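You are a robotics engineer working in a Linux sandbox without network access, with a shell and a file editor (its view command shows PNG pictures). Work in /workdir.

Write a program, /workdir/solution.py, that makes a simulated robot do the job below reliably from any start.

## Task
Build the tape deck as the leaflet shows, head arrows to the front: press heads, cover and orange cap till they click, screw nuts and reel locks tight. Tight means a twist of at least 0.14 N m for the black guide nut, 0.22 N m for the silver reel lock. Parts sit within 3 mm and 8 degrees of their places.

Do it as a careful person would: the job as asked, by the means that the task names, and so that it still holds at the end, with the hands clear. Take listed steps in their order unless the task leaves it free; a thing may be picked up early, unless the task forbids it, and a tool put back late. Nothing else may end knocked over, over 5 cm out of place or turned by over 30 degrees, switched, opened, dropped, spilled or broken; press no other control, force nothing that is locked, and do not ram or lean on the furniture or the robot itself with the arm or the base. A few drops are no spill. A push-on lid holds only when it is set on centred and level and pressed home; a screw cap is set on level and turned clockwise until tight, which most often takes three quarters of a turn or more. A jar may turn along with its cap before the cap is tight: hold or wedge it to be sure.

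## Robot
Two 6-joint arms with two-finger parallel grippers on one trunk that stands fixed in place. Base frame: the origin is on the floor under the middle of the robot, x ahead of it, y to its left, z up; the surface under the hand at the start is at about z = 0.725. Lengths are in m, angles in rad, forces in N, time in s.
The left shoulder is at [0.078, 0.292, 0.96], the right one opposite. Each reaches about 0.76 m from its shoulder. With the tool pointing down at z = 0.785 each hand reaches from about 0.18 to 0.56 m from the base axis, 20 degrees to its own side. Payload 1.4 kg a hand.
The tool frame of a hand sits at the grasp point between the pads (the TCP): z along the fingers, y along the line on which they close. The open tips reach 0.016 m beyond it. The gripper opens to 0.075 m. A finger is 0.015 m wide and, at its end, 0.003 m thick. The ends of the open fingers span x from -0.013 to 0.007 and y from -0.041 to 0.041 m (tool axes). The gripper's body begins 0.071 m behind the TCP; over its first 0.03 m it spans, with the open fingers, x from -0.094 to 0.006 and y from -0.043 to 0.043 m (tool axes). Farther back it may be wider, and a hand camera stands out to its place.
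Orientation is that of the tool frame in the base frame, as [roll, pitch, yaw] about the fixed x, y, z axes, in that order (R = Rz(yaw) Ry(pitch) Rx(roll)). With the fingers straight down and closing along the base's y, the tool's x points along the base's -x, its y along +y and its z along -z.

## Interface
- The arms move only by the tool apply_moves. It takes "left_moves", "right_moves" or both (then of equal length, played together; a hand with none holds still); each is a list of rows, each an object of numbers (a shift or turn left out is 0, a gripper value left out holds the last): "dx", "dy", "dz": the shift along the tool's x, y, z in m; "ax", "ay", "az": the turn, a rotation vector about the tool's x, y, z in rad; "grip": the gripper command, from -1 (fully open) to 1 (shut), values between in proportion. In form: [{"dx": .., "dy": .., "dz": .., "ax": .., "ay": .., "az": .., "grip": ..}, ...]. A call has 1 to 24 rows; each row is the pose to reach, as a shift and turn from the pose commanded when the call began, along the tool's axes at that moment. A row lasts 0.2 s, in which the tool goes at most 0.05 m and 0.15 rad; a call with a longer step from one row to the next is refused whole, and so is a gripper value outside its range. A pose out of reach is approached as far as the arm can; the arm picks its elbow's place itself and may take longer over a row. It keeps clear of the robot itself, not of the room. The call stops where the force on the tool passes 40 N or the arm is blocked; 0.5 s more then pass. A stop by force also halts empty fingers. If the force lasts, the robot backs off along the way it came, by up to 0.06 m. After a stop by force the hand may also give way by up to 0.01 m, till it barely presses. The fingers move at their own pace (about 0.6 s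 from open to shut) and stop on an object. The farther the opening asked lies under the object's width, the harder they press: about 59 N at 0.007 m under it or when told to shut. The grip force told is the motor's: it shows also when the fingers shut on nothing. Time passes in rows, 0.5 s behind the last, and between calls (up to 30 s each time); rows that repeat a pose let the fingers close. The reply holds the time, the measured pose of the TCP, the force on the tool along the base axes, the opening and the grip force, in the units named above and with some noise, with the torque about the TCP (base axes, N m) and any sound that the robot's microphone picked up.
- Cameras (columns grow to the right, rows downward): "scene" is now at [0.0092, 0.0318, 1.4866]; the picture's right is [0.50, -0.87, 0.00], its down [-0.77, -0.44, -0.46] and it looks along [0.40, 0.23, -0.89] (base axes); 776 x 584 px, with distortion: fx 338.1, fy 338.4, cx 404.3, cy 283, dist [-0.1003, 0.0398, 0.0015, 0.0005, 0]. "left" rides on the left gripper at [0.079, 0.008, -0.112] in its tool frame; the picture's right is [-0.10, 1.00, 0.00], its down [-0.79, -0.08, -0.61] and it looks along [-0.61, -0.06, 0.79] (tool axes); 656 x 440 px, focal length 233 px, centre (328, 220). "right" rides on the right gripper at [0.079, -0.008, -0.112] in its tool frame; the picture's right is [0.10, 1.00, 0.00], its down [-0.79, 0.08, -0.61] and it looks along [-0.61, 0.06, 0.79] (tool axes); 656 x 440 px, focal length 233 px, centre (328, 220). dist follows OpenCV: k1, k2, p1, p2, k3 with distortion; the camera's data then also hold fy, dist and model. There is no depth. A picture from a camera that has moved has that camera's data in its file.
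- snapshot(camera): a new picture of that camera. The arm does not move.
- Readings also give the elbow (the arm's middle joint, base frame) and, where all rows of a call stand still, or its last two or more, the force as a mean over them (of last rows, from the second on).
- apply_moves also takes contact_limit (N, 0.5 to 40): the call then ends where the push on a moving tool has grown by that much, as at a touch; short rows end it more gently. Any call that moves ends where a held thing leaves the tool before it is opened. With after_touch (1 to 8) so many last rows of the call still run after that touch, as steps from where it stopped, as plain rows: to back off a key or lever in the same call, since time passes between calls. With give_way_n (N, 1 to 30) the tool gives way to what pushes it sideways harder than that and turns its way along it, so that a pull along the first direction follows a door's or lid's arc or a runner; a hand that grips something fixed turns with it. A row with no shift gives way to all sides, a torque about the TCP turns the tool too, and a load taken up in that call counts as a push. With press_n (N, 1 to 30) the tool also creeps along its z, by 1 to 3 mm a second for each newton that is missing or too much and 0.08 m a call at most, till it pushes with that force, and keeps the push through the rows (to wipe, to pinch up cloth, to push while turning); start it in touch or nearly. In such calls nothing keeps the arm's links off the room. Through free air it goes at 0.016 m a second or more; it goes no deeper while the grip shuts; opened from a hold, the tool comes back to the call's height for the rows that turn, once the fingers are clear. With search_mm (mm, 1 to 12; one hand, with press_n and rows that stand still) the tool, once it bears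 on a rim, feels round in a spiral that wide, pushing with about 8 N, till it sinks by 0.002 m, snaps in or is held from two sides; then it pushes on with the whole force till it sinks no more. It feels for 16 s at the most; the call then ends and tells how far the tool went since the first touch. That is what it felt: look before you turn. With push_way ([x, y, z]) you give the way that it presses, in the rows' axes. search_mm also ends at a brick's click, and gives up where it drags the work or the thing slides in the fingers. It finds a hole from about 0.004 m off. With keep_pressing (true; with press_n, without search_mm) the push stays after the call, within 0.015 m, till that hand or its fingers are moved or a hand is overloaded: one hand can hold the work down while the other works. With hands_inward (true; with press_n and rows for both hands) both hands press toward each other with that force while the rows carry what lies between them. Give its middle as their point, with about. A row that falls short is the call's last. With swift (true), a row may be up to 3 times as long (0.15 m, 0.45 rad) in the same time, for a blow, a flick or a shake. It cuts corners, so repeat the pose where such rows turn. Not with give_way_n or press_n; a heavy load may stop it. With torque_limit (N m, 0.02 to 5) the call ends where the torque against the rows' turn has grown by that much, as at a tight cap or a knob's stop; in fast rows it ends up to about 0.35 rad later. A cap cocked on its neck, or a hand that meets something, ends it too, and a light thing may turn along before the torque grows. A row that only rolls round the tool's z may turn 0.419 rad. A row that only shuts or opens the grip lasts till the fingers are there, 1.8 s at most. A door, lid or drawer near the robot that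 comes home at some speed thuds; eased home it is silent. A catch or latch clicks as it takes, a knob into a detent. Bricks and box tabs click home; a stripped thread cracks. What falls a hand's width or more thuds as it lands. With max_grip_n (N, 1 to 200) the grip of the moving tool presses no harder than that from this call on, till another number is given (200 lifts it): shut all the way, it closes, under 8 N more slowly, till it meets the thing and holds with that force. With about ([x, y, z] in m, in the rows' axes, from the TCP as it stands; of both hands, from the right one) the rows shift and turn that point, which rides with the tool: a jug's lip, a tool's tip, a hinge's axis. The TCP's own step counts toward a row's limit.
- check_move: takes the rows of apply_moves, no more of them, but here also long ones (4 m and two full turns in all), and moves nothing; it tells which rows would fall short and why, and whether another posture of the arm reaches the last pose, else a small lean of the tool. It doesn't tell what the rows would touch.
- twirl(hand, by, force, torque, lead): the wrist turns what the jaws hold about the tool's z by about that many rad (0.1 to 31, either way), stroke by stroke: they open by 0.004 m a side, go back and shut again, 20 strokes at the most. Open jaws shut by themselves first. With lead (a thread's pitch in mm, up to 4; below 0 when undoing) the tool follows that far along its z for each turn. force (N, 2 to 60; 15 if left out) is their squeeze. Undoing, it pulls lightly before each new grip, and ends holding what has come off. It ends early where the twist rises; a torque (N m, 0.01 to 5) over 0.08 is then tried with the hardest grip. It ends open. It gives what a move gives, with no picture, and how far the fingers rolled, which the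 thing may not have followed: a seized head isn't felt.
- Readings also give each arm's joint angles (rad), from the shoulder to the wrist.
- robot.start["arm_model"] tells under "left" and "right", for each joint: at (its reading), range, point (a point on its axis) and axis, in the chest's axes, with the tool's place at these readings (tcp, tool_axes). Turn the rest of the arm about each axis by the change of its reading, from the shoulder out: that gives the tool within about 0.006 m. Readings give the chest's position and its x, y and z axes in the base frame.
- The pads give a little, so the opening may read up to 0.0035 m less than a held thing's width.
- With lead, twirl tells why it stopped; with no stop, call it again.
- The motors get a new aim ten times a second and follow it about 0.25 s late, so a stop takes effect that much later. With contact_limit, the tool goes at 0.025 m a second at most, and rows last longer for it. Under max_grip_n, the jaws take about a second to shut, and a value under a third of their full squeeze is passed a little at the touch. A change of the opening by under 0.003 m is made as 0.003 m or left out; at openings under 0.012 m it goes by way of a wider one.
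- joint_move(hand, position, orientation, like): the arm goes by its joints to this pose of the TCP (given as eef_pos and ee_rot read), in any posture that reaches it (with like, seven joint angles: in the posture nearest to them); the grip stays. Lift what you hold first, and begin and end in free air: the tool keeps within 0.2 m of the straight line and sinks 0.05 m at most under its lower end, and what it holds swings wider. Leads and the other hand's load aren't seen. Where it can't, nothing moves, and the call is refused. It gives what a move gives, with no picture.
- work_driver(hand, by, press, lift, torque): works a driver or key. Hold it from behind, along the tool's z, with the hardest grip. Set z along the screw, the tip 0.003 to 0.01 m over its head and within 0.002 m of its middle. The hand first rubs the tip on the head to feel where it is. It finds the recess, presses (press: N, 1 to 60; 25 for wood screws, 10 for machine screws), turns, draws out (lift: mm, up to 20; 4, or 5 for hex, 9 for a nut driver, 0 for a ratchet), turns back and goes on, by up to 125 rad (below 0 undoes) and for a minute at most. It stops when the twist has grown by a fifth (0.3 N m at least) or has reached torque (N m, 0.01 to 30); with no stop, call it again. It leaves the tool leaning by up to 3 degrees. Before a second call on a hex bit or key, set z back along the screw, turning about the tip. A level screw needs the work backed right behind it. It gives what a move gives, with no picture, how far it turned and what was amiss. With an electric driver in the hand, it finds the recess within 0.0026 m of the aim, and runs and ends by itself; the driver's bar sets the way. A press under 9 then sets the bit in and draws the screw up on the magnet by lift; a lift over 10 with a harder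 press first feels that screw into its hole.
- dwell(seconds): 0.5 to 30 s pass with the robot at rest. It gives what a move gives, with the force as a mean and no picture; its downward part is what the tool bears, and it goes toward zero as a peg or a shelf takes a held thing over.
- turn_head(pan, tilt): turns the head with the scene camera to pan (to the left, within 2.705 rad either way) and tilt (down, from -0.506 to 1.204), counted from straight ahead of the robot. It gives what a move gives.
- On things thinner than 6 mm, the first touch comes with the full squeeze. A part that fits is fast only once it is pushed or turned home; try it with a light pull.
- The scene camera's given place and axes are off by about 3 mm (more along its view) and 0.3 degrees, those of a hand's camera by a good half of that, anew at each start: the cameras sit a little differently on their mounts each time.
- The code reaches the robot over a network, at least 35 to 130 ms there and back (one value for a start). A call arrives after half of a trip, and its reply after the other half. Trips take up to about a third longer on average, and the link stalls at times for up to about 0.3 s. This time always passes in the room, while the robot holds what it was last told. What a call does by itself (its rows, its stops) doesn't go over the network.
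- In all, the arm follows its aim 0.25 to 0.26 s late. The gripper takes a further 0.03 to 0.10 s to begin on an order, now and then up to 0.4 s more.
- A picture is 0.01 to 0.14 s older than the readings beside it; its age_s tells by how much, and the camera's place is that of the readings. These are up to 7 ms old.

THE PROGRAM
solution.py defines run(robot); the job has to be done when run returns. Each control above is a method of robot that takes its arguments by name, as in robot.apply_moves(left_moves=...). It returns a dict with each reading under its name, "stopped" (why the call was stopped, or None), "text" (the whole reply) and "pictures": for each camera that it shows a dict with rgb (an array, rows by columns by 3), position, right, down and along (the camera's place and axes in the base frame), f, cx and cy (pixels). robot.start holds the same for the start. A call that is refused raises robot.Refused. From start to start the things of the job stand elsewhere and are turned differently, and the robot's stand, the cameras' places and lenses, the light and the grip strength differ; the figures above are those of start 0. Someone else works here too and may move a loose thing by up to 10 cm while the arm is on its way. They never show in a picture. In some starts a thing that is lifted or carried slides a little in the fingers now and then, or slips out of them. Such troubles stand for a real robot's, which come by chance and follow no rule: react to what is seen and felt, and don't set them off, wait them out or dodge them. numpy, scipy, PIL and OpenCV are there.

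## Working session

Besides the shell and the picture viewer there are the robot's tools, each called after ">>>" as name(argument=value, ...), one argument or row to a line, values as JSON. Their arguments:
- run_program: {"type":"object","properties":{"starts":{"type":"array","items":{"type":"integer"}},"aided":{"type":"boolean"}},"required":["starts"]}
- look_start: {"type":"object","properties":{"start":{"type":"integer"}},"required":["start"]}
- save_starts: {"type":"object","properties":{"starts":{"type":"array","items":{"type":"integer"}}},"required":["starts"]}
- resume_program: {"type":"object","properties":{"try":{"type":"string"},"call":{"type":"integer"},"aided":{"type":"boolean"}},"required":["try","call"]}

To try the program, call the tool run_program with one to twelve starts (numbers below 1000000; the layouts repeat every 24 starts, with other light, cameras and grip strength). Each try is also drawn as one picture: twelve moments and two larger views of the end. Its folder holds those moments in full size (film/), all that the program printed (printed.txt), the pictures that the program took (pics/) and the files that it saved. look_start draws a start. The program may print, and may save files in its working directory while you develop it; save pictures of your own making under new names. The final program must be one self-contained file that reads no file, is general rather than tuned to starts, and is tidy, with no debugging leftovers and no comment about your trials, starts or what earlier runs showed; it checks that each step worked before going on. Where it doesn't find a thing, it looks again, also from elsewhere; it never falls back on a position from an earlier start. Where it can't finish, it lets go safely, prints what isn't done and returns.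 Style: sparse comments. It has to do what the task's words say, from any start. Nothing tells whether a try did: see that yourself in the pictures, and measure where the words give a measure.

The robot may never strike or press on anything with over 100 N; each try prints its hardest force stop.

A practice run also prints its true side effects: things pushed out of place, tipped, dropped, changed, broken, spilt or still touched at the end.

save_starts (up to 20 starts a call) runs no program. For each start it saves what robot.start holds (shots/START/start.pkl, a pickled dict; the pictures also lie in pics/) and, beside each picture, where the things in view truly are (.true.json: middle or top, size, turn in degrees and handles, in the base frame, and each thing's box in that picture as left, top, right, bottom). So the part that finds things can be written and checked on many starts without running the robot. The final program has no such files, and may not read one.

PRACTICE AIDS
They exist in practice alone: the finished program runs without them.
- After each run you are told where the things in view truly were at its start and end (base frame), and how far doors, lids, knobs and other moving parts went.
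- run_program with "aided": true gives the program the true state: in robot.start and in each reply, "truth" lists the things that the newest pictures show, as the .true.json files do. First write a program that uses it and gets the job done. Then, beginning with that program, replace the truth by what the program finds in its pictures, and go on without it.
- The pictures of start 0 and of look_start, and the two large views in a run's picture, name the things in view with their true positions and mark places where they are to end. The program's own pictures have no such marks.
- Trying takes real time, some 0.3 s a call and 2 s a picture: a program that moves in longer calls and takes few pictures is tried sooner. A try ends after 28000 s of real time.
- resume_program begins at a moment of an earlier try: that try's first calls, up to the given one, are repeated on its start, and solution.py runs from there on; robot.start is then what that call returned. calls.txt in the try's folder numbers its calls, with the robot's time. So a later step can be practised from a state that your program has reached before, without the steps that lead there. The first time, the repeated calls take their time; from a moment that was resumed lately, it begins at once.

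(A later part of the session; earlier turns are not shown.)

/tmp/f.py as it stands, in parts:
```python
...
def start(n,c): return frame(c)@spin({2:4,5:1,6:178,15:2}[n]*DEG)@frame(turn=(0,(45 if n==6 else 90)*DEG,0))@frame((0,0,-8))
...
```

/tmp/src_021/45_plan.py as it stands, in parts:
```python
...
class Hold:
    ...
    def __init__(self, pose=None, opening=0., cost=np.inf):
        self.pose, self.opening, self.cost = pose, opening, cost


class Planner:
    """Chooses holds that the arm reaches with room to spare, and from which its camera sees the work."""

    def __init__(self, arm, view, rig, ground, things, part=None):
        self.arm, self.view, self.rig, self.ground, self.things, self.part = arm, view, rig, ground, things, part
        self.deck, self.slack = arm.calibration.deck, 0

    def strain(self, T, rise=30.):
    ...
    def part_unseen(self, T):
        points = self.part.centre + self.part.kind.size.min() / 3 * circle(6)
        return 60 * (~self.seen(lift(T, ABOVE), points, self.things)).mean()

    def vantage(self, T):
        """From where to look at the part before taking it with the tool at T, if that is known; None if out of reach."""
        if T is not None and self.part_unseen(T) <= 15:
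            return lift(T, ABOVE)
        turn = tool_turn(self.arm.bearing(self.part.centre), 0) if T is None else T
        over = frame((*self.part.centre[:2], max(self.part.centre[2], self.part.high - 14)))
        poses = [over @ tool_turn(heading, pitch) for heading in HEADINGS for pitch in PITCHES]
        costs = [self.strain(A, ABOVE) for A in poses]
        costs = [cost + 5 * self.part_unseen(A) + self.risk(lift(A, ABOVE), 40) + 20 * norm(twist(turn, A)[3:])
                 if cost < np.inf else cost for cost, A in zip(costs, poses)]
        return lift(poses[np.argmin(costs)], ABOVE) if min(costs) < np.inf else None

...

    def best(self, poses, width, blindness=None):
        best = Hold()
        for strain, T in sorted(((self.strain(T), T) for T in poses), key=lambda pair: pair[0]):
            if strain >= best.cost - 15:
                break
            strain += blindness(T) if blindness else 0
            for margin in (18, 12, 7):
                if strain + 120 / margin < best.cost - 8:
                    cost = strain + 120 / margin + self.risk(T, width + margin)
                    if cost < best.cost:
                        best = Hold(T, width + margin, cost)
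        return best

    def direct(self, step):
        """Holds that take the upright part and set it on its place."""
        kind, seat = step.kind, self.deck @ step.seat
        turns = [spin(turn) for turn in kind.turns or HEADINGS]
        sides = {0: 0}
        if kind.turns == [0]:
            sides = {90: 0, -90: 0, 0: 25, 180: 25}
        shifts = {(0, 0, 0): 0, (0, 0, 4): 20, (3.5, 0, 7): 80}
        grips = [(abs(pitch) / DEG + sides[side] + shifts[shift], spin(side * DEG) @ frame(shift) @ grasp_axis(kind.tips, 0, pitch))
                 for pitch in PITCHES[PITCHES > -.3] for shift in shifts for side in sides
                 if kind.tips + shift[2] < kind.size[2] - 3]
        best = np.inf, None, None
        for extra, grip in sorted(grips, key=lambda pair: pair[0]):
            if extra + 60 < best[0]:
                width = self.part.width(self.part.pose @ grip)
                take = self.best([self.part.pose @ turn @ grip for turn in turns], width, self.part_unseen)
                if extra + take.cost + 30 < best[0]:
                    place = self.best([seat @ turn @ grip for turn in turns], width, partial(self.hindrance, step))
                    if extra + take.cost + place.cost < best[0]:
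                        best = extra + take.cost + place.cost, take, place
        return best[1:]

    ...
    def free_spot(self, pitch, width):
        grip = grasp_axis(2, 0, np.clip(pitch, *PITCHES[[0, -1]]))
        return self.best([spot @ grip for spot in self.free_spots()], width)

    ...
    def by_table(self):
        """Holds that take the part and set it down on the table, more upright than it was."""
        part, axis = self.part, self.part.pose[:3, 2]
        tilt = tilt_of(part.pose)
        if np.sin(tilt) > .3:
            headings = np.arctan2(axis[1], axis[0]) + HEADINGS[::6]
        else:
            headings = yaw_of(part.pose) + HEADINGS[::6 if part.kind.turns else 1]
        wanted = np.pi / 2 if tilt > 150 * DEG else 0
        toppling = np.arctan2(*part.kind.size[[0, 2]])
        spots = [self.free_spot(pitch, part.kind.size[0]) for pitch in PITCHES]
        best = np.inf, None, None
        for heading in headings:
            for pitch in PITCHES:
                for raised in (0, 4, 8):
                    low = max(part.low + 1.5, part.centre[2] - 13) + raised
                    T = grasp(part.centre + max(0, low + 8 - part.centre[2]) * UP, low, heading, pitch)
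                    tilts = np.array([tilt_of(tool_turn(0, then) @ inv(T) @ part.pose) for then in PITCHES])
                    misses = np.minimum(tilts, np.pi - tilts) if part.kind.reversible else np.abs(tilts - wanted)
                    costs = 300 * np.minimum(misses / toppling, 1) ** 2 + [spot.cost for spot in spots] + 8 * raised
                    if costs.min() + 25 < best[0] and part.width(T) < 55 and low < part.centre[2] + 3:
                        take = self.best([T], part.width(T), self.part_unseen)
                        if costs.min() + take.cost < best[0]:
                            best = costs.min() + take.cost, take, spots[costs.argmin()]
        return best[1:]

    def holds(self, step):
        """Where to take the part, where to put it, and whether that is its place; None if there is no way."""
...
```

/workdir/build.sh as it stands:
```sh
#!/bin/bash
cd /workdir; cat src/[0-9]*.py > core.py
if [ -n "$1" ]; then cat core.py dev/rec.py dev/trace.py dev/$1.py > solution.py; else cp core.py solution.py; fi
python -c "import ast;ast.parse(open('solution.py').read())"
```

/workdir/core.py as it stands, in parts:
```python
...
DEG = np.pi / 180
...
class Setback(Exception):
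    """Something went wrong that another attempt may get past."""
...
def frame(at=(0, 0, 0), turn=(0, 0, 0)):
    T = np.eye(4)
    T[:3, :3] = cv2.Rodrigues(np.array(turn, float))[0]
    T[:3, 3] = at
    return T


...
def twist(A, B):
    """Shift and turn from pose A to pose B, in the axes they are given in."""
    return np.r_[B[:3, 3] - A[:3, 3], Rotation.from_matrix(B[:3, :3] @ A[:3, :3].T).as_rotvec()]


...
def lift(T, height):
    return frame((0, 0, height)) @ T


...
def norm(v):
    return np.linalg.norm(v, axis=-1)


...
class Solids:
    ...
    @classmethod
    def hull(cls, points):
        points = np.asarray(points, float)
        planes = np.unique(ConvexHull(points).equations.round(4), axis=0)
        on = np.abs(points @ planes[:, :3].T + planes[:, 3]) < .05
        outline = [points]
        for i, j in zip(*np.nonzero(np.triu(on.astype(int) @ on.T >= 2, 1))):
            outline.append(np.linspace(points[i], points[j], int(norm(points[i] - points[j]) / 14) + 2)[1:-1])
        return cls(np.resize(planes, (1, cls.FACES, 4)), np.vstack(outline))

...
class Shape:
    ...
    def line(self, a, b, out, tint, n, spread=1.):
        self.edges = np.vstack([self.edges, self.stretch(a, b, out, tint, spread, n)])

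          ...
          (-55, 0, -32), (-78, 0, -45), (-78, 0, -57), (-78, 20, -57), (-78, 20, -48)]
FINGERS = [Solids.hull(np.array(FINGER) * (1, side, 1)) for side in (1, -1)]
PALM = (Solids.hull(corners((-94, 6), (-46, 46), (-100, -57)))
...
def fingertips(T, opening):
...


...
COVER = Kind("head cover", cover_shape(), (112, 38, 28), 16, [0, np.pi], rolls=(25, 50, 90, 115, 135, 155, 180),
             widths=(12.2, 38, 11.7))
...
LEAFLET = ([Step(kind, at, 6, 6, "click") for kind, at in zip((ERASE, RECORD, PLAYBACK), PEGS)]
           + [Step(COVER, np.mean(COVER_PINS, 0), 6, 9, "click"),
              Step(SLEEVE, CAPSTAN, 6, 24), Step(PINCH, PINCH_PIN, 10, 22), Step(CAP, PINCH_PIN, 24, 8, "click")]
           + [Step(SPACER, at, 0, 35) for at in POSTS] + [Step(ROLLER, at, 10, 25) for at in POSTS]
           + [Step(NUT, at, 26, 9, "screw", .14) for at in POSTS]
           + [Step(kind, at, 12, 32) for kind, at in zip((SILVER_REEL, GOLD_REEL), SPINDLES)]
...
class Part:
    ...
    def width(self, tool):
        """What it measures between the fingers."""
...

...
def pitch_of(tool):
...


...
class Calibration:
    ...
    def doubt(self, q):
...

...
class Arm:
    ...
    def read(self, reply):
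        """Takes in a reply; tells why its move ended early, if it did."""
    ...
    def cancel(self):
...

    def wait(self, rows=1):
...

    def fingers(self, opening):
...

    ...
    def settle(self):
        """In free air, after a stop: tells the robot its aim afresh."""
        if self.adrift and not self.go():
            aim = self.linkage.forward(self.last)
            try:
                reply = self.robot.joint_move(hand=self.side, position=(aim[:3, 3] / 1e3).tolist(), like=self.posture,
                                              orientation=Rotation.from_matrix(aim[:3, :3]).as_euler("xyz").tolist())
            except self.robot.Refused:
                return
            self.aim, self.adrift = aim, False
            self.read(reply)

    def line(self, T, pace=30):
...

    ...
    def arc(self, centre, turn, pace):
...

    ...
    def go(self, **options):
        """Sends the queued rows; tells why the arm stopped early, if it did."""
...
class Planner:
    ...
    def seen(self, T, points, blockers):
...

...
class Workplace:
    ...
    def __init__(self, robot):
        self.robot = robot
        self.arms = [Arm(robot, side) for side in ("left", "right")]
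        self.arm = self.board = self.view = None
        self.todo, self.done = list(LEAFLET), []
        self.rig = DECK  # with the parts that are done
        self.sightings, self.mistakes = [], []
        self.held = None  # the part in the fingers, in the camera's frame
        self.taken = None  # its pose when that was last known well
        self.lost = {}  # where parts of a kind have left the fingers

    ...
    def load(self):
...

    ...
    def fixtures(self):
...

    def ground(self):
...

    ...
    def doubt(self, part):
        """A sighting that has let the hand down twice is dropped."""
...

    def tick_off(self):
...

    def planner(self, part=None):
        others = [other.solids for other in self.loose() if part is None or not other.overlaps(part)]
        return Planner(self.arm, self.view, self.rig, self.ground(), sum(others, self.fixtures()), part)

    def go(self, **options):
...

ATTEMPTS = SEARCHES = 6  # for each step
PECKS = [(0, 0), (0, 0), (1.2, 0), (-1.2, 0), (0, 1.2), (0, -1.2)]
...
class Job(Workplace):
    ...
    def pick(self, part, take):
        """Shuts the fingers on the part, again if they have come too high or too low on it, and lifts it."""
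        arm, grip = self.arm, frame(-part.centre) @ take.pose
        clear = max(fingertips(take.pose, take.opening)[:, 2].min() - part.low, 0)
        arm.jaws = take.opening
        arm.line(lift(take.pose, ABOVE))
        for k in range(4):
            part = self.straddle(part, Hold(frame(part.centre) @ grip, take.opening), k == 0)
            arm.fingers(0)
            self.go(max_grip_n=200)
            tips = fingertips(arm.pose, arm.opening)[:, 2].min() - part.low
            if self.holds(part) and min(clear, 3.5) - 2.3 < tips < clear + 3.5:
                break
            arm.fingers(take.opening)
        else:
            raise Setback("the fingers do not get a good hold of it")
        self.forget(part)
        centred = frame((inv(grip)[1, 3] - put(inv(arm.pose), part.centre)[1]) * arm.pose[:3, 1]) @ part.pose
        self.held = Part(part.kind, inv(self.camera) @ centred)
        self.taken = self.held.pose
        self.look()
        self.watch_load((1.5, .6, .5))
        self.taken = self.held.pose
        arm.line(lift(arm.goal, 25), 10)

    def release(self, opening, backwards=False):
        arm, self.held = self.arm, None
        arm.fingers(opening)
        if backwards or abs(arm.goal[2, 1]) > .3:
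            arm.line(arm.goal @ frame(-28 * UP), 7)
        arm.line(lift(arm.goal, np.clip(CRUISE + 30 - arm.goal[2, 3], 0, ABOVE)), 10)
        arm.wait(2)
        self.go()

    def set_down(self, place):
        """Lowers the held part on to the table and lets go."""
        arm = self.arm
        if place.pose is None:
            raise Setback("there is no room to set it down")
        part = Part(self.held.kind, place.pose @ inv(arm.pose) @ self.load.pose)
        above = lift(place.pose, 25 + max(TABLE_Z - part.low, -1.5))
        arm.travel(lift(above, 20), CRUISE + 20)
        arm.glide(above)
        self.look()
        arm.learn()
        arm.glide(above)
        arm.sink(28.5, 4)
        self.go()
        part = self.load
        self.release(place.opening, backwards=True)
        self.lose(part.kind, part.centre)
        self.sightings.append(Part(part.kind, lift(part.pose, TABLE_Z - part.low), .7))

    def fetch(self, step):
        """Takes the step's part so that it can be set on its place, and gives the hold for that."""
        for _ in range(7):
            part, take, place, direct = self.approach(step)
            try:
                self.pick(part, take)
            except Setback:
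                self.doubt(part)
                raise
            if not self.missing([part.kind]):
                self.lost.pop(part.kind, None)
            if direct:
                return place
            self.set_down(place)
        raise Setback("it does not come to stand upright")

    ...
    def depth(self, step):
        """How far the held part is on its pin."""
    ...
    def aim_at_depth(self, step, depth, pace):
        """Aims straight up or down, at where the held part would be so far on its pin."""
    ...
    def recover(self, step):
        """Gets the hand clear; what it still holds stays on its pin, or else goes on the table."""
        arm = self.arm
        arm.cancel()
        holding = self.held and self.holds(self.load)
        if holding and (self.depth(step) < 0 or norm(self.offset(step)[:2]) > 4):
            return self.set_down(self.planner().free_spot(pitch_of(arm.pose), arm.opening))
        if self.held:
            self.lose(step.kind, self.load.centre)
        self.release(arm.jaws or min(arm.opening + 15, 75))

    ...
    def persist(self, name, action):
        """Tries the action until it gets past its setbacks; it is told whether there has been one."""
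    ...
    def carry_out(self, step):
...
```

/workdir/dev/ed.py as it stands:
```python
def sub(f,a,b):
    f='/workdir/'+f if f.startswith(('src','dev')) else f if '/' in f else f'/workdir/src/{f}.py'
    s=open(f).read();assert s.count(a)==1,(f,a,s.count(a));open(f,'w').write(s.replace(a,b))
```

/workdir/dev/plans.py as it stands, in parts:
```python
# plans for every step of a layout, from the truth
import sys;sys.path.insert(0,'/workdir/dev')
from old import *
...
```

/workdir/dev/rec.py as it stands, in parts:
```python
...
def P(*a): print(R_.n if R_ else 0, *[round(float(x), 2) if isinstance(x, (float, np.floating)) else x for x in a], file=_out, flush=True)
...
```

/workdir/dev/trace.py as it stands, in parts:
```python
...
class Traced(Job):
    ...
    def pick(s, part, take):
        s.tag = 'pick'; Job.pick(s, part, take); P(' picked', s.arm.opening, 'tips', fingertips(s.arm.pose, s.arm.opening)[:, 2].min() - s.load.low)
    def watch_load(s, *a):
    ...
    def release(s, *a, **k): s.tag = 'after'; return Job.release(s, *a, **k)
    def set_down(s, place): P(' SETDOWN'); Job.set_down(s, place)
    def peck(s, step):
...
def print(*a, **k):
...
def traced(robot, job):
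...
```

View /workdir/v/a.png

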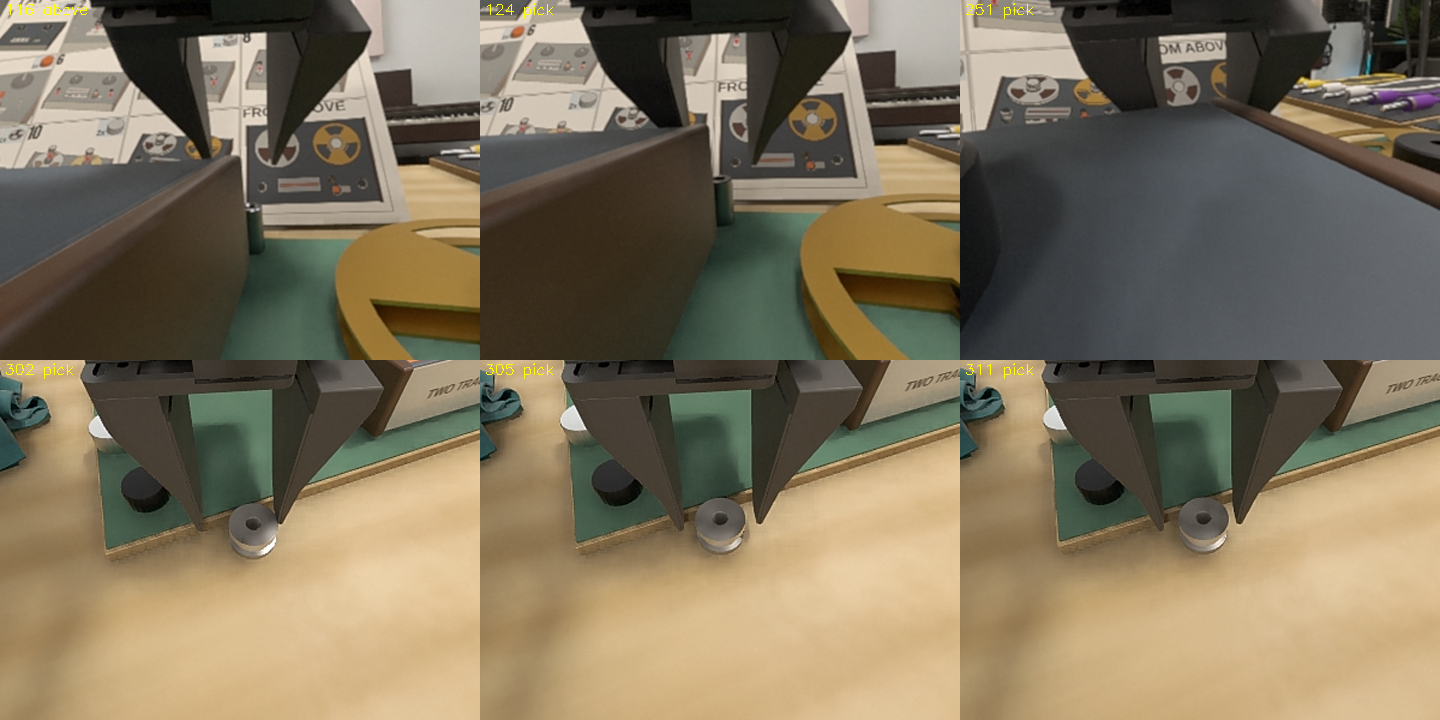

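```bash
cd /workdir; grep -n "part_unseen" src/*.py dev/*.py | cut -c1-170; python - <<'EOF'
import sys;sys.path.insert(0,'/workdir/dev')
from ed import sub
sub('10_base','def hull(cls, points):','def hull(cls, points, spacing=14):')
sub('10_base','/ 14) + 2)','/ spacing) + 2)')
sub('20_models','(1, side, 1)) for side','(1, side, 1), 5) for side')
sub('45_plan','''    def __init__(self, arm, view, rig, ground, things, part=None):
        self.arm, self.view, self.rig, self.ground, self.things, self.part = arm, view, rig, ground, things, part
        self.deck, self.slack = arm.calibration.deck, 0
''','''    def __init__(self, place, things, part):
        self.arm, self.view, self.rig, self.deck = place.arm, place.view, place.rig, place.deck
        self.ground, self.failed = place.ground(), place.failed
        self.things, self.part, self.slack = things, part, 0
''')
sub('45_plan','''    def vantage(self, T):''','''    def drawback(self, T):
        """What speaks against taking the part from here: a poor view, or that it has failed before."""
        steps = [twist(T, other) for other in self.failed]
        return self.part_unseen(T) + 50 * sum(norm(step[:3]) < 25 and norm(step[3:]) < .35 for step in steps)

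    def vantage(self, T):''')
s=open('src/45_plan.py').read();s=s.replace('width, self.part_unseen)','width, self.drawback)').replace('part.width(T), self.part_unseen)','part.width(T), self.drawback)').replace('blindness','objection');open('src/45_plan.py','w').write(s)
sub('50_look','Planner(self.arm, self.view, self.rig, self.ground(), sum(others, self.fixtures()), part)','Planner(self, sum(others, self.fixtures()), part)')
sub('50_look','''        self.sightings, self.mistakes = [], []
''','''        self.sightings, self.mistakes = [], []
        self.failed = []  # poses of the tool at which it has not got hold of a part
''')
sub('60_job','''        """Shuts the fingers on the part, again if they have come too high or too low on it, and lifts it."""''','''        """Shuts the fingers on the part and lifts it; tells whether they have come neither too high nor too low on it."""''')
sub('60_job','''            if self.holds(part) and min(clear, 3.5) - 2.3 < tips < clear + 3.5:
                break
''','''            firm = min(clear, 3.5) - 2.3 < tips < clear + 3.5
            if self.holds(part) and (firm or k >= 2):
                break
''')
sub('60_job','''        arm.line(lift(arm.goal, 25), 10)
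''','''        arm.line(lift(arm.goal, 25), 10)
        return firm
''')
sub('60_job','''                self.pick(part, take)
            except Setback:
                self.doubt(part)
''','''                firm = self.pick(part, take)
            except Setback:
                self.doubt(part)
                self.failed.append(take.pose)
''')
sub('60_job','''            if direct:
                return place
            self.set_down(place)
''','''            if direct and firm:
                return place
            self.set_down(None if direct else place)
''')
sub('60_job','''    def set_down(self, place):
        """Lowers the held part on to the table and lets go."""
        arm = self.arm
''','''    def set_down(self, place=None):
        """Lowers the held part on to the table and lets go."""
        arm = self.arm
        place = place or self.planner().free_spot(pitch_of(arm.pose), arm.opening)
''')
sub('60_job','''self.set_down(self.planner().free_spot(pitch_of(arm.pose), arm.opening))''','''self.set_down()''')
sub('60_job','''        arm.fingers(opening)
        if backwards''','''        arm.fingers(opening)
        arm.go()  # a hand that springs back as it lets go may be reported as stopped
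        if backwards''')
sub('60_job','''        self.go()
        if self.depth(step) > -7:
            arm.line(lift(arm.goal, -18), 9)
            return True
''','''        if arm.go() or self.depth(step) > -7:
            self.aim_at_depth(step, 0, 9)
            return True
''')
sub('60_job','ATTEMPTS = SEARCHES = 6  # for each step','ATTEMPTS, SEARCHES = 9, 6  # for each step')
sub('dev/trace.py',"s.tag = 'pick'; Job.pick(s, part, take); P(' picked', s.arm.opening, 'tips', fingertips(s.arm.pose, s.arm.opening)[:, 2].min() - s.load.low)","s.tag = 'pick'; r = Job.pick(s, part, take); P(' picked', r, s.arm.opening, 'tips', fingertips(s.arm.pose, s.arm.opening)[:, 2].min() - s.load.low); return r")
sub('dev/trace.py',"def set_down(s, place): P(' SETDOWN'); Job.set_down(s, place)","def set_down(s, *a): P(' SETDOWN'); Job.set_down(s, *a)")
EOF
./build.sh >/dev/null; (python dev/plans.py 8 > /tmp/p8 & python dev/plans.py 3 >/tmp/p3; wait; cat /tmp/p8 /tmp/p3 | sed 's/  */ /g; s/\. / /g' | cut -c1-150)
```

```text
src/45_plan.py:58:    def part_unseen(self, T):
src/45_plan.py:64:        if T is not None and self.part_unseen(T) <= 15:
src/45_plan.py:70:        costs = [cost + 5 * self.part_unseen(A) + self.risk(lift(A, ABOVE), 40) + 20 * norm(twist(turn, A)[3:])
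src/45_plan.py:112:                take = self.best([self.part.pose @ turn @ grip for turn in turns], width, self.part_unseen)
src/45_plan.py:138:            options.append((self.best(takes, width, self.part_unseen), grip, width))
src/45_plan.py:185:                        take = self.best([T], part.width(T), self.part_unseen)
dev/plans.py:30:            if take and pl.part_unseen(take.pose)>15: V=pl.vantage(take.pose);s+=f' VANT h{heading_of(V)/DEG:.0f} p{pit(V)} {pl.part_unseen(lift(V,-ABOVE)
layout 8 217 2.5
 k erase head True p0/0 33 40 [ 23 60 -26 -34 -0 -96.] | 37 40 [ 11 33 9 -43 0 79.] 0.1
 record head True p20/20 29 36 [ 34 65 -38 -42 -15 -47.] | 51 25 [ 0 24 24 -68 0 0.] 0.1
 layback head True p0/0 28 40 [ 27 64 -34 -31 0 71.] | 39 40 [ 2 32 11 -43 0 88.] 0.1
 head cover True p20/20 38 56 [-32 69 -47 -33 -17 -57.] | 45 56 [ 3 31 9 -40 -20 -93.] 0.0
 pstan sleeve True p35/35 98 30 [-19 74 -51 -58 1 1.] | 35 30 [-15 19 34 -88 8 12.] VANT h30 p50 0.0 risk 11 0.7
 pinch roller True p10/10 25 46 [-37 61 -28 -43 -1 -8.] | 35 46 [-14 31 12 -53 2 14.] 0.2
 e roller cap True p0/0 21 37 [ 28 61 -28 -34 0 2.] | 38 37 [-15 39 -3 -36 -0 -0.] 0.0
 brass spacer True p0/0 21 32 [ 34 34 29 -64 0 1.] | 47 32 [ 15 44 -7 -38 0 0.] 0.2
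 brass spacer True p10/10 27 32 [-59 70 -44 -37 -0 -0.] | 44 32 [-23 38 2 -51 -1 -7.] 0.3
 guide roller True p0/0 23 44 [ 50 52 -5 -47 0 1.] | 36 44 [ 15 43 -7 -36 0 0.] 0.0
 guide roller True p0/0 28 44 [-57 70 -41 -29 0 1.] | 35 44 [-24 48 -15 -33 -0 -6.] 0.0
 ck guide nut True p0/0 25 43 [ 38 61 -26 -35 -0 -23.] | 37 43 [ 15 42 -9 -33 0 0.] runs [25, 23, 23, 23, 23, 21, 21, 21, 19, 19, 19] 0.6
 ck guide nut True p5/5 28 43 [-45 67 -40 -33 1 15.] | 35 43 [-23 41 -9 -38 -1 -7.] runs [25, 23, 23, 23, 23, 21, 21, 21, 19, 19, 19] 0.9
 silver reel True p30/30 23 54 [ 23 67 -39 -59 4 6.] | 43 54 [ 7 38 1 -69 -3 -6.] 0.1
 ty gold reel True p45/45 22 54 [-31 62 -22 -85 11 12.] | 49 54 [-12 32 19 -97 -2 -2.] 0.2
 er reel lock True p15/15 20 49 [ 37 56 -18 -53 -2 -6.] | 56 49 [ 6 51 -30 -36 -5 -21.] runs [5, 7, 23, 23, 21, 19, 19, 19, 17, 17, 17] 1.4
 er reel lock True p20/20 21 49 [-42 60 -26 -55 -1 -3.] | 60 49 [-13 48 -23 -46 -1 -2.] runs [3, 4, 23, 21, 19, 19, 19, 17, 17, 17, 15] 1.3
layout 3 217 2.4
 k erase head True p10/10 25 36 [ 27 66 -40 -36 -3 -15.] | 31 36 [ 4 31 10 -52 -1 -4.] 0.2
 record head True p20/20 29 36 [ 34 65 -38 -42 -15 -47.] | 51 25 [ 0 24 24 -68 0 0.] 0.1
 layback head True p0/0 27 40 [ 26 63 -31 -32 0 63.] | 37 40 [-11 33 9 -43 -0 -79.] 0.1
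 head cover True p20/20 38 56 [-32 69 -47 -33 -17 -57.] | 45 56 [ 3 31 9 -40 -20 -93.] 0.0
 pstan sleeve True p35/35 116 30 [-20 76 -56 -55 6 9.] | 35 30 [-15 19 34 -88 8 12.] VANT h15 p50 0.0 risk 11 0.8
 pinch roller True p10/10 25 46 [-37 61 -28 -43 -1 -8.] | 35 46 [-14 31 12 -53 2 14.] 0.2
 e roller cap True p0/0 21 37 [ 28 61 -28 -34 0 2.] | 38 37 [-15 39 -3 -36 -0 -0.] 0.0
 brass spacer True p30/30 38 32 [ 49 38 23 -85 -19 -37.] | 45 32 [ 15 21 34 -86 0 0.] 1.1
 brass spacer True p0/0 23 32 [-39 50 -6 -45 -0 -12.] | 45 32 [-24 48 -14 -34 -0 -6.] 0.1
 guide roller True p0/0 23 44 [ 53 59 -19 -41 0 1.] | 36 44 [ 15 43 -7 -36 0 0.] 0.0
 guide roller True p0/0 29 44 [-46 58 -17 -42 0 41.] | 35 44 [-24 48 -15 -33 -0 -6.] 0.0
 ck guide nut True p0/0 25 43 [ 38 61 -26 -35 -0 -23.] | 37 43 [ 15 42 -9 -33 0 0.] runs [25, 23, 23, 23, 23, 21, 21, 21, 19, 19, 19] 0.7
 ck guide nut True p5/5 28 43 [-43 66 -38 -33 2 28.] | 35 43 [-23 41 -9 -38 -1 -7.] runs [25, 23, 23, 23, 23, 21, 21, 21, 19, 19, 19] 0.9
 silver reel True p30/30 23 54 [ 23 67 -39 -59 4 6.] | 43 54 [ 7 38 1 -69 -3 -6.] 0.1
 ty gold reel True p45/45 22 54 [-31 62 -22 -85 11 12.] | 47 54 [-12 32 19 -97 -2 -2.] 0.2
 er reel lock True p15/15 20 49 [ 37 56 -18 -53 -2 -6.] | 56 49 [ 6 51 -30 -36 -5 -21.] runs [5, 7, 23, 23, 21, 19, 19, 19, 17, 17, 17] 1.4
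 er reel lock True p20/20 21 49 [-42 60 -26 -55 -1 -3.] | 60 49 [-13 48 -23 -46 -1 -2.] runs [3, 4, 23, 21, 19, 19, 19, 17, 17, 17, 15] 1.6
```

```bash
cd /workdir; grep -ho "'heard': [^}]*" runs/021*/out.txt | sort | uniq -c; grep -A12 "== 4 " runs/021_start3/out.txt | grep "plan\|PRINT\|picked" | cut -c1-150; ls runs/021_start11; python - <<'EOF'
import sys;sys.path.insert(0,'/workdir/dev')
from lg import *
for r in ('021_start11','021_start23','021_start5'):
  L=load(r);seen=[]
  for e in L['log']:
    for t in e['truth'] or []:
        if 'deck' in t['name']:
            v=(t['centre'],t['yaw'],t.get('tilt'))
            if not seen or seen[-1][1]!=v: seen.append((e['pic']['n'],v))
  print(r,seen[:12])
EOF
```

```text
     54 'heard': 'snap'
122  plan False [656.  96. 748.] pitch 40 take 104 30 [-18.  71. -42. -67.  -0.   6.] place 30 30 [  43.   27.   55. -120.    9.   17.]
128  picked 11.5 tips 14.9
calls.txt
film
film.png
log.pkl
out.txt
pics
printed.txt
solution.py
021_start11 [(5, ([0.491, 0.364, 0.782], 0.0, 1))]
021_start23 [(5, ([0.558, 0.231, 0.784], 176.0, 0))]
021_start5 [(5, ([0.51, 0.27, 0.784], -90.0, 0))]
```

```bash
cd /workdir; python - <<'EOF'
import sys;sys.path.insert(0,'/workdir/dev')
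from lg import *
import glob,os
for d in sorted(glob.glob('/workdir/runs/0[12]*')):
    if not os.path.exists(d+'/log.pkl'): continue
    try: L=pickle.load(open(d+'/log.pkl','rb'))
    except Exception as x: continue
    C=L.get('calls',[]) if isinstance(L,dict) else []
    for i,c in enumerate(C):
        s=c[3].get('stopped') or ''
        if 'left the tool' in s:
            p=C[i-1][3];m=c[2]['left_moves'];k=int(s.split('row ')[1].split()[0]) if 'row ' in s else 0
            print(os.path.basename(d),c[0],'row',k,'of',len(m),'gap',p['left_finger_gap'],'F',p['left_gripper_force'],'from',p['left_eef_pos'],'to',c[3]['left_eef_pos'],'rot',np.round(np.array(c[3]['left_ee_rot'])-p['left_ee_rot'],2),'t',round(c[3]['clock']-p['clock'],1),c[3]['clock'])
EOF
```

```text
010_start13 47 row 10 of 10 gap 0.0224 F 49.7 from [0.4587, 0.4012, 0.8382] to [0.4648, 0.4014, 0.8152] rot [ 0.    0.01 -0.  ] t 3.8 93.2Traceback (most recent call last):
  File "<stdin>", line 13, in <module>
KeyError: 'left_finger_gap'
```

```bash
cd /workdir; python - <<'EOF'
import sys;sys.path.insert(0,'/workdir/dev')
from lg import *
import glob,os
for d in sorted(glob.glob('/workdir/runs/0[12]*')):
    if not os.path.exists(d+'/log.pkl'): continue
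    try: L=pickle.load(open(d+'/log.pkl','rb'))
    except Exception as x: continue
    C=[c for c in (L.get('calls',[]) if isinstance(L,dict) else []) if 'left_finger_gap' in c[3]]
    for i,c in enumerate(C):
        s=c[3].get('stopped') or ''
        if 'left the tool' in s:
            p=C[i-1][3];m=c[2]['left_moves'];k=int(s.split('row ')[1].split()[0]) if 'row ' in s else 0
            print(os.path.basename(d),c[0],'row',k,'of',len(m),'gap',p['left_finger_gap'],'F',p['left_gripper_force'],'from',p['left_eef_pos'],'to',c[3]['left_eef_pos'],'rot',np.round(np.array(c[3]['left_ee_rot'])-p['left_ee_rot'],2),'t',round(c[3]['clock']-p['clock'],1),c[3]['clock'])
EOF
```

```text
010_start13 47 row 10 of 10 gap 0.0224 F 49.7 from [0.4587, 0.4012, 0.8382] to [0.4648, 0.4014, 0.8152] rot [ 0.    0.01 -0.  ] t 3.8 93.2
010_start9 22 row 5 of 16 gap 0.0354 F 53.1 from [0.604, 0.5839, 0.7605] to [0.6007, 0.581, 0.8259] rot [ 0.   -0.03  0.  ] t 1.8 40.2
011_start13 163 row 15 of 22 gap 0.0251 F 18.2 from [0.439, 0.3978, 0.8327] to [0.457, 0.3987, 0.8364] rot [ 0.01  0.02 -2.01] t 5.8 326.2
011_start13 181 row 14 of 22 gap 0.0248 F 38.1 from [0.4375, 0.3987, 0.8321] to [0.4576, 0.4035, 0.8364] rot [ 0.01  0.02 -1.89] t 6.1 354.1
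014_start0 163 row 13 of 24 gap 0.0244 F 57.6 from [0.437, 0.1376, 0.8371] to [0.4486, 0.1292, 0.8339] rot [-0.02  0.16  4.71] t 3.1 380.6
018_start11 117 row 8 of 22 gap 0.0374 F 57.8 from [0.5101, 0.0405, 0.773] to [0.5129, 0.0794, 0.8839] rot [-0.01  0.02  0.22] t 3.0 235.7
018_start2 116 row 8 of 18 gap 0.0374 F 51.2 from [0.5106, 0.0029, 0.7704] to [0.5207, 0.0631, 0.8811] rot [-0.04 -0.01 -0.  ] t 2.7 274.8
019_start2 566 row 15 of 15 gap 0.0339 F 46.0 from [0.5435, 0.1949, 0.8766] to [0.5843, 0.1526, 0.8566] rot [-6.16  0.22  0.02] t 4.4 1137.2
019_start3 821 row 1 of 7 gap 0.0344 F 56.4 from [0.5478, 0.2064, 0.8714] to [0.6038, 0.1253, 0.9097] rot [-6.    0.33  0.06] t 1.2 1995.1
019_start7 111 row 7 of 19 gap 0.0372 F 58.5 from [0.5104, -0.0066, 0.7727] to [0.5136, 0.0126, 0.8829] rot [-0.06  0.02 -0.02] t 2.9 216.8
021_start2 147 row 9 of 18 gap 0.0374 F 51.1 from [0.4957, 0.0288, 0.7712] to [0.5061, 0.1063, 0.8846] rot [-0.03  0.01 -0.02] t 3.1 284.1
021_start6 510 row 8 of 15 gap 0.034 F 50.7 from [0.5986, 0.0484, 0.7706] to [0.595, 0.1061, 0.8861] rot [-0.   -0.01  0.07] t 2.4 1054.9
021_start7 129 row 7 of 22 gap 0.0372 F 58.2 from [0.2341, 0.6183, 0.7583] to [0.2351, 0.6172, 0.8664] rot [-0.   -0.01  0.  ] t 2.7 273.9
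021_start7 687 row 4 of 22 gap 0.03 F 58.4 from [0.5528, 0.1799, 0.8631] to [0.4812, 0.0968, 0.9048] rot [0.   0.04 0.2 ] t 1.4 1514.1
```

```bash
cd /workdir; cat > dev/drop.py <<'EOF'

class C(Traced):
    def build(s):
        s.persist('first look', s.prepare); failed = []; s.dropped = set()
        s.rng = np.random.default_rng(int(s.robot.start['pictures']['left']['rgb'].sum()) % 100000)
        for i in (3, 4, 5, 13, 14):
            step = LEAFLET[i]; s.todo.remove(step); s.todo.insert(0, step)
            try: s.carry_out(step); s.tick_off()
            except Setback as e:
                print('SKIP', e); failed.append(i)
                try: s.recover(step)
                except Setback as e: print('recover failed', e)
                s.todo.remove(step)
        print('failed', failed); s.todo = []
    def set_on(s, step, place):
        if step.kind.large and step.kind not in s.dropped:
            s.dropped.add(step.kind); a = s.arm
            roll = s.rng.choice((-1, 1)) * s.rng.uniform(*((25, 65) if step.kind is COVER else (5, 30))); h = s.rng.uniform(45, 85); P('TESTDROP', round(roll), round(h))
            a.line(lift(a.goal, h)); a.line(frame((*s.rng.uniform(-15, 15, 2), 0)) @ a.goal); s.go()
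            try: a.arc(s.load.centre, roll * DEG * a.goal[:3, 0], .1)
            except Setback: a.cancel(); a.arc(s.load.centre, -roll * DEG * a.goal[:3, 0], .1)
            a.wait(2); s.go(); a.fingers(70); a.wait(2); a.go(); raise Setback('test drop')
        return Traced.set_on(s, step, place)
def run(robot): traced(robot, C)
EOF
./build.sh drop; cat dev/smoke.py | head -40; timeout 550 python dev/smoke.py 3 2>&1 | tail -8
```

```text
# mock robot, stubbed vision: only catches Python errors in the motion code
import sys,os,random,types;sys.path.insert(0,'/workdir/dev');os.chdir('/tmp')
import plans,pickle,numpy as np
g={};exec(open('/workdir/solution.py').read(),g);globals().update({k:v for k,v in g.items() if k[:2]!='__'})
n=int(sys.argv[1]);W=plans.world(n);st=pickle.load(open(f'/workdir/shots/{n}/start.pkl','rb'));random.seed(n);K={k.name:k for k in KINDS}
class Fake:
    Refused=KeyError;start=st
    def __init__(s): s.T={h:frame(np.array(st[h+'_eef_pos'])*1e3,Rotation.from_euler('xyz',st[h+'_ee_rot']).as_rotvec()) for h in('left','right')};s.m=inv(s.T['left'])@lens_pose(st['pictures']['left']);s.gap=.075;s.stop=0
    def rep(s,stopped=None):
        r={k:v for k,v in st.items() if k!='pictures'};r.update(stopped=stopped,heard='snap' if random.random()<.6 else None,left_finger_gap=s.gap,left_ft_torque=[0,0,random.random()*.5])
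        for h,T in s.T.items():
            A=T.copy();A[2,3]=max(A[2,3],s.floor) if h=='left' else A[2,3];r[h+'_eef_pos']=list(A[:3,3]/1e3);r[h+'_ee_rot']=list(Rotation.from_matrix(T[:3,:3]).as_euler('xyz'))
        return r
    floor=0
    def apply_moves(s,left_moves=None,right_moves=None,**k):
        h='left' if left_moves else 'right';w=(left_moves or right_moves)[-1];s.T[h]=s.T[h]@frame(np.array([w['dx'],w['dy'],w['dz']])*1e3,(w['ax'],w['ay'],w['az']));s.gap=max(.0375*(1-w['grip']),.012)
        return s.rep('force' if random.random()<s.stop else None)
    def joint_move(s,hand,position,orientation,like): s.T[hand]=frame(np.array(position)*1e3,Rotation.from_euler('xyz',orientation).as_rotvec());return s.rep()
    def snapshot(s,camera):
        p=dict(st['pictures'][camera])
        if camera=='left': C=s.T['left']@s.m;p.update(position=C[:3,3]/1e3,right=C[:3,0],down=C[:3,1],along=C[:3,2])
        return dict(pictures={camera:p})
F=Fake();Job.align=lambda s:1.;Job.holds=lambda s,w:random.random()<.97;Job.find_between_fingers=lambda s,p,q:p
Job.watch_load=lambda s,x:None
Job.sitting=lambda s,step:Part(step.kind,s.seat(step),float(s.tried is step and random.random()<.9))
def inspect(s,p): s.look();return p
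Job.inspect=inspect;Job.tried=None;so=Job.set_on
def set_on(s,step,place): s.tried=step;so(s,step,place)
Job.set_on=set_on;Job.scan=lambda s,v,b,f,kinds,thorough=False:s.sightings.extend(Part(K[p.kind.name],p.pose,.9) for p in W.sightings if K[p.kind.name] in kinds and not any(q.overlaps(p) for q in s.sightings))
def orient(s): s.arm=s.arms[0];s.board=W.board;s.arm.calibration.deck=W.deck;s.look()
Job.orient=orient;fd=Job.feel_deck
def feel_deck(s):
    F.floor=DECK_Z+12;fd(s);F.floor=0;F.stop=.02
Job.feel_deck=feel_deck
for p in W.sightings:
    if not p.upright: p.pose=frame(p.centre*(1,1,0)+(0,0,725));p.__dict__.pop('solids',None)
os.makedirs("/tmp/sm",exist_ok=True);run(F)
first look: force
head cover: test drop
full silver reel: test drop
empty gold reel: force
empty gold reel: test drop
failed []
todo 0
```

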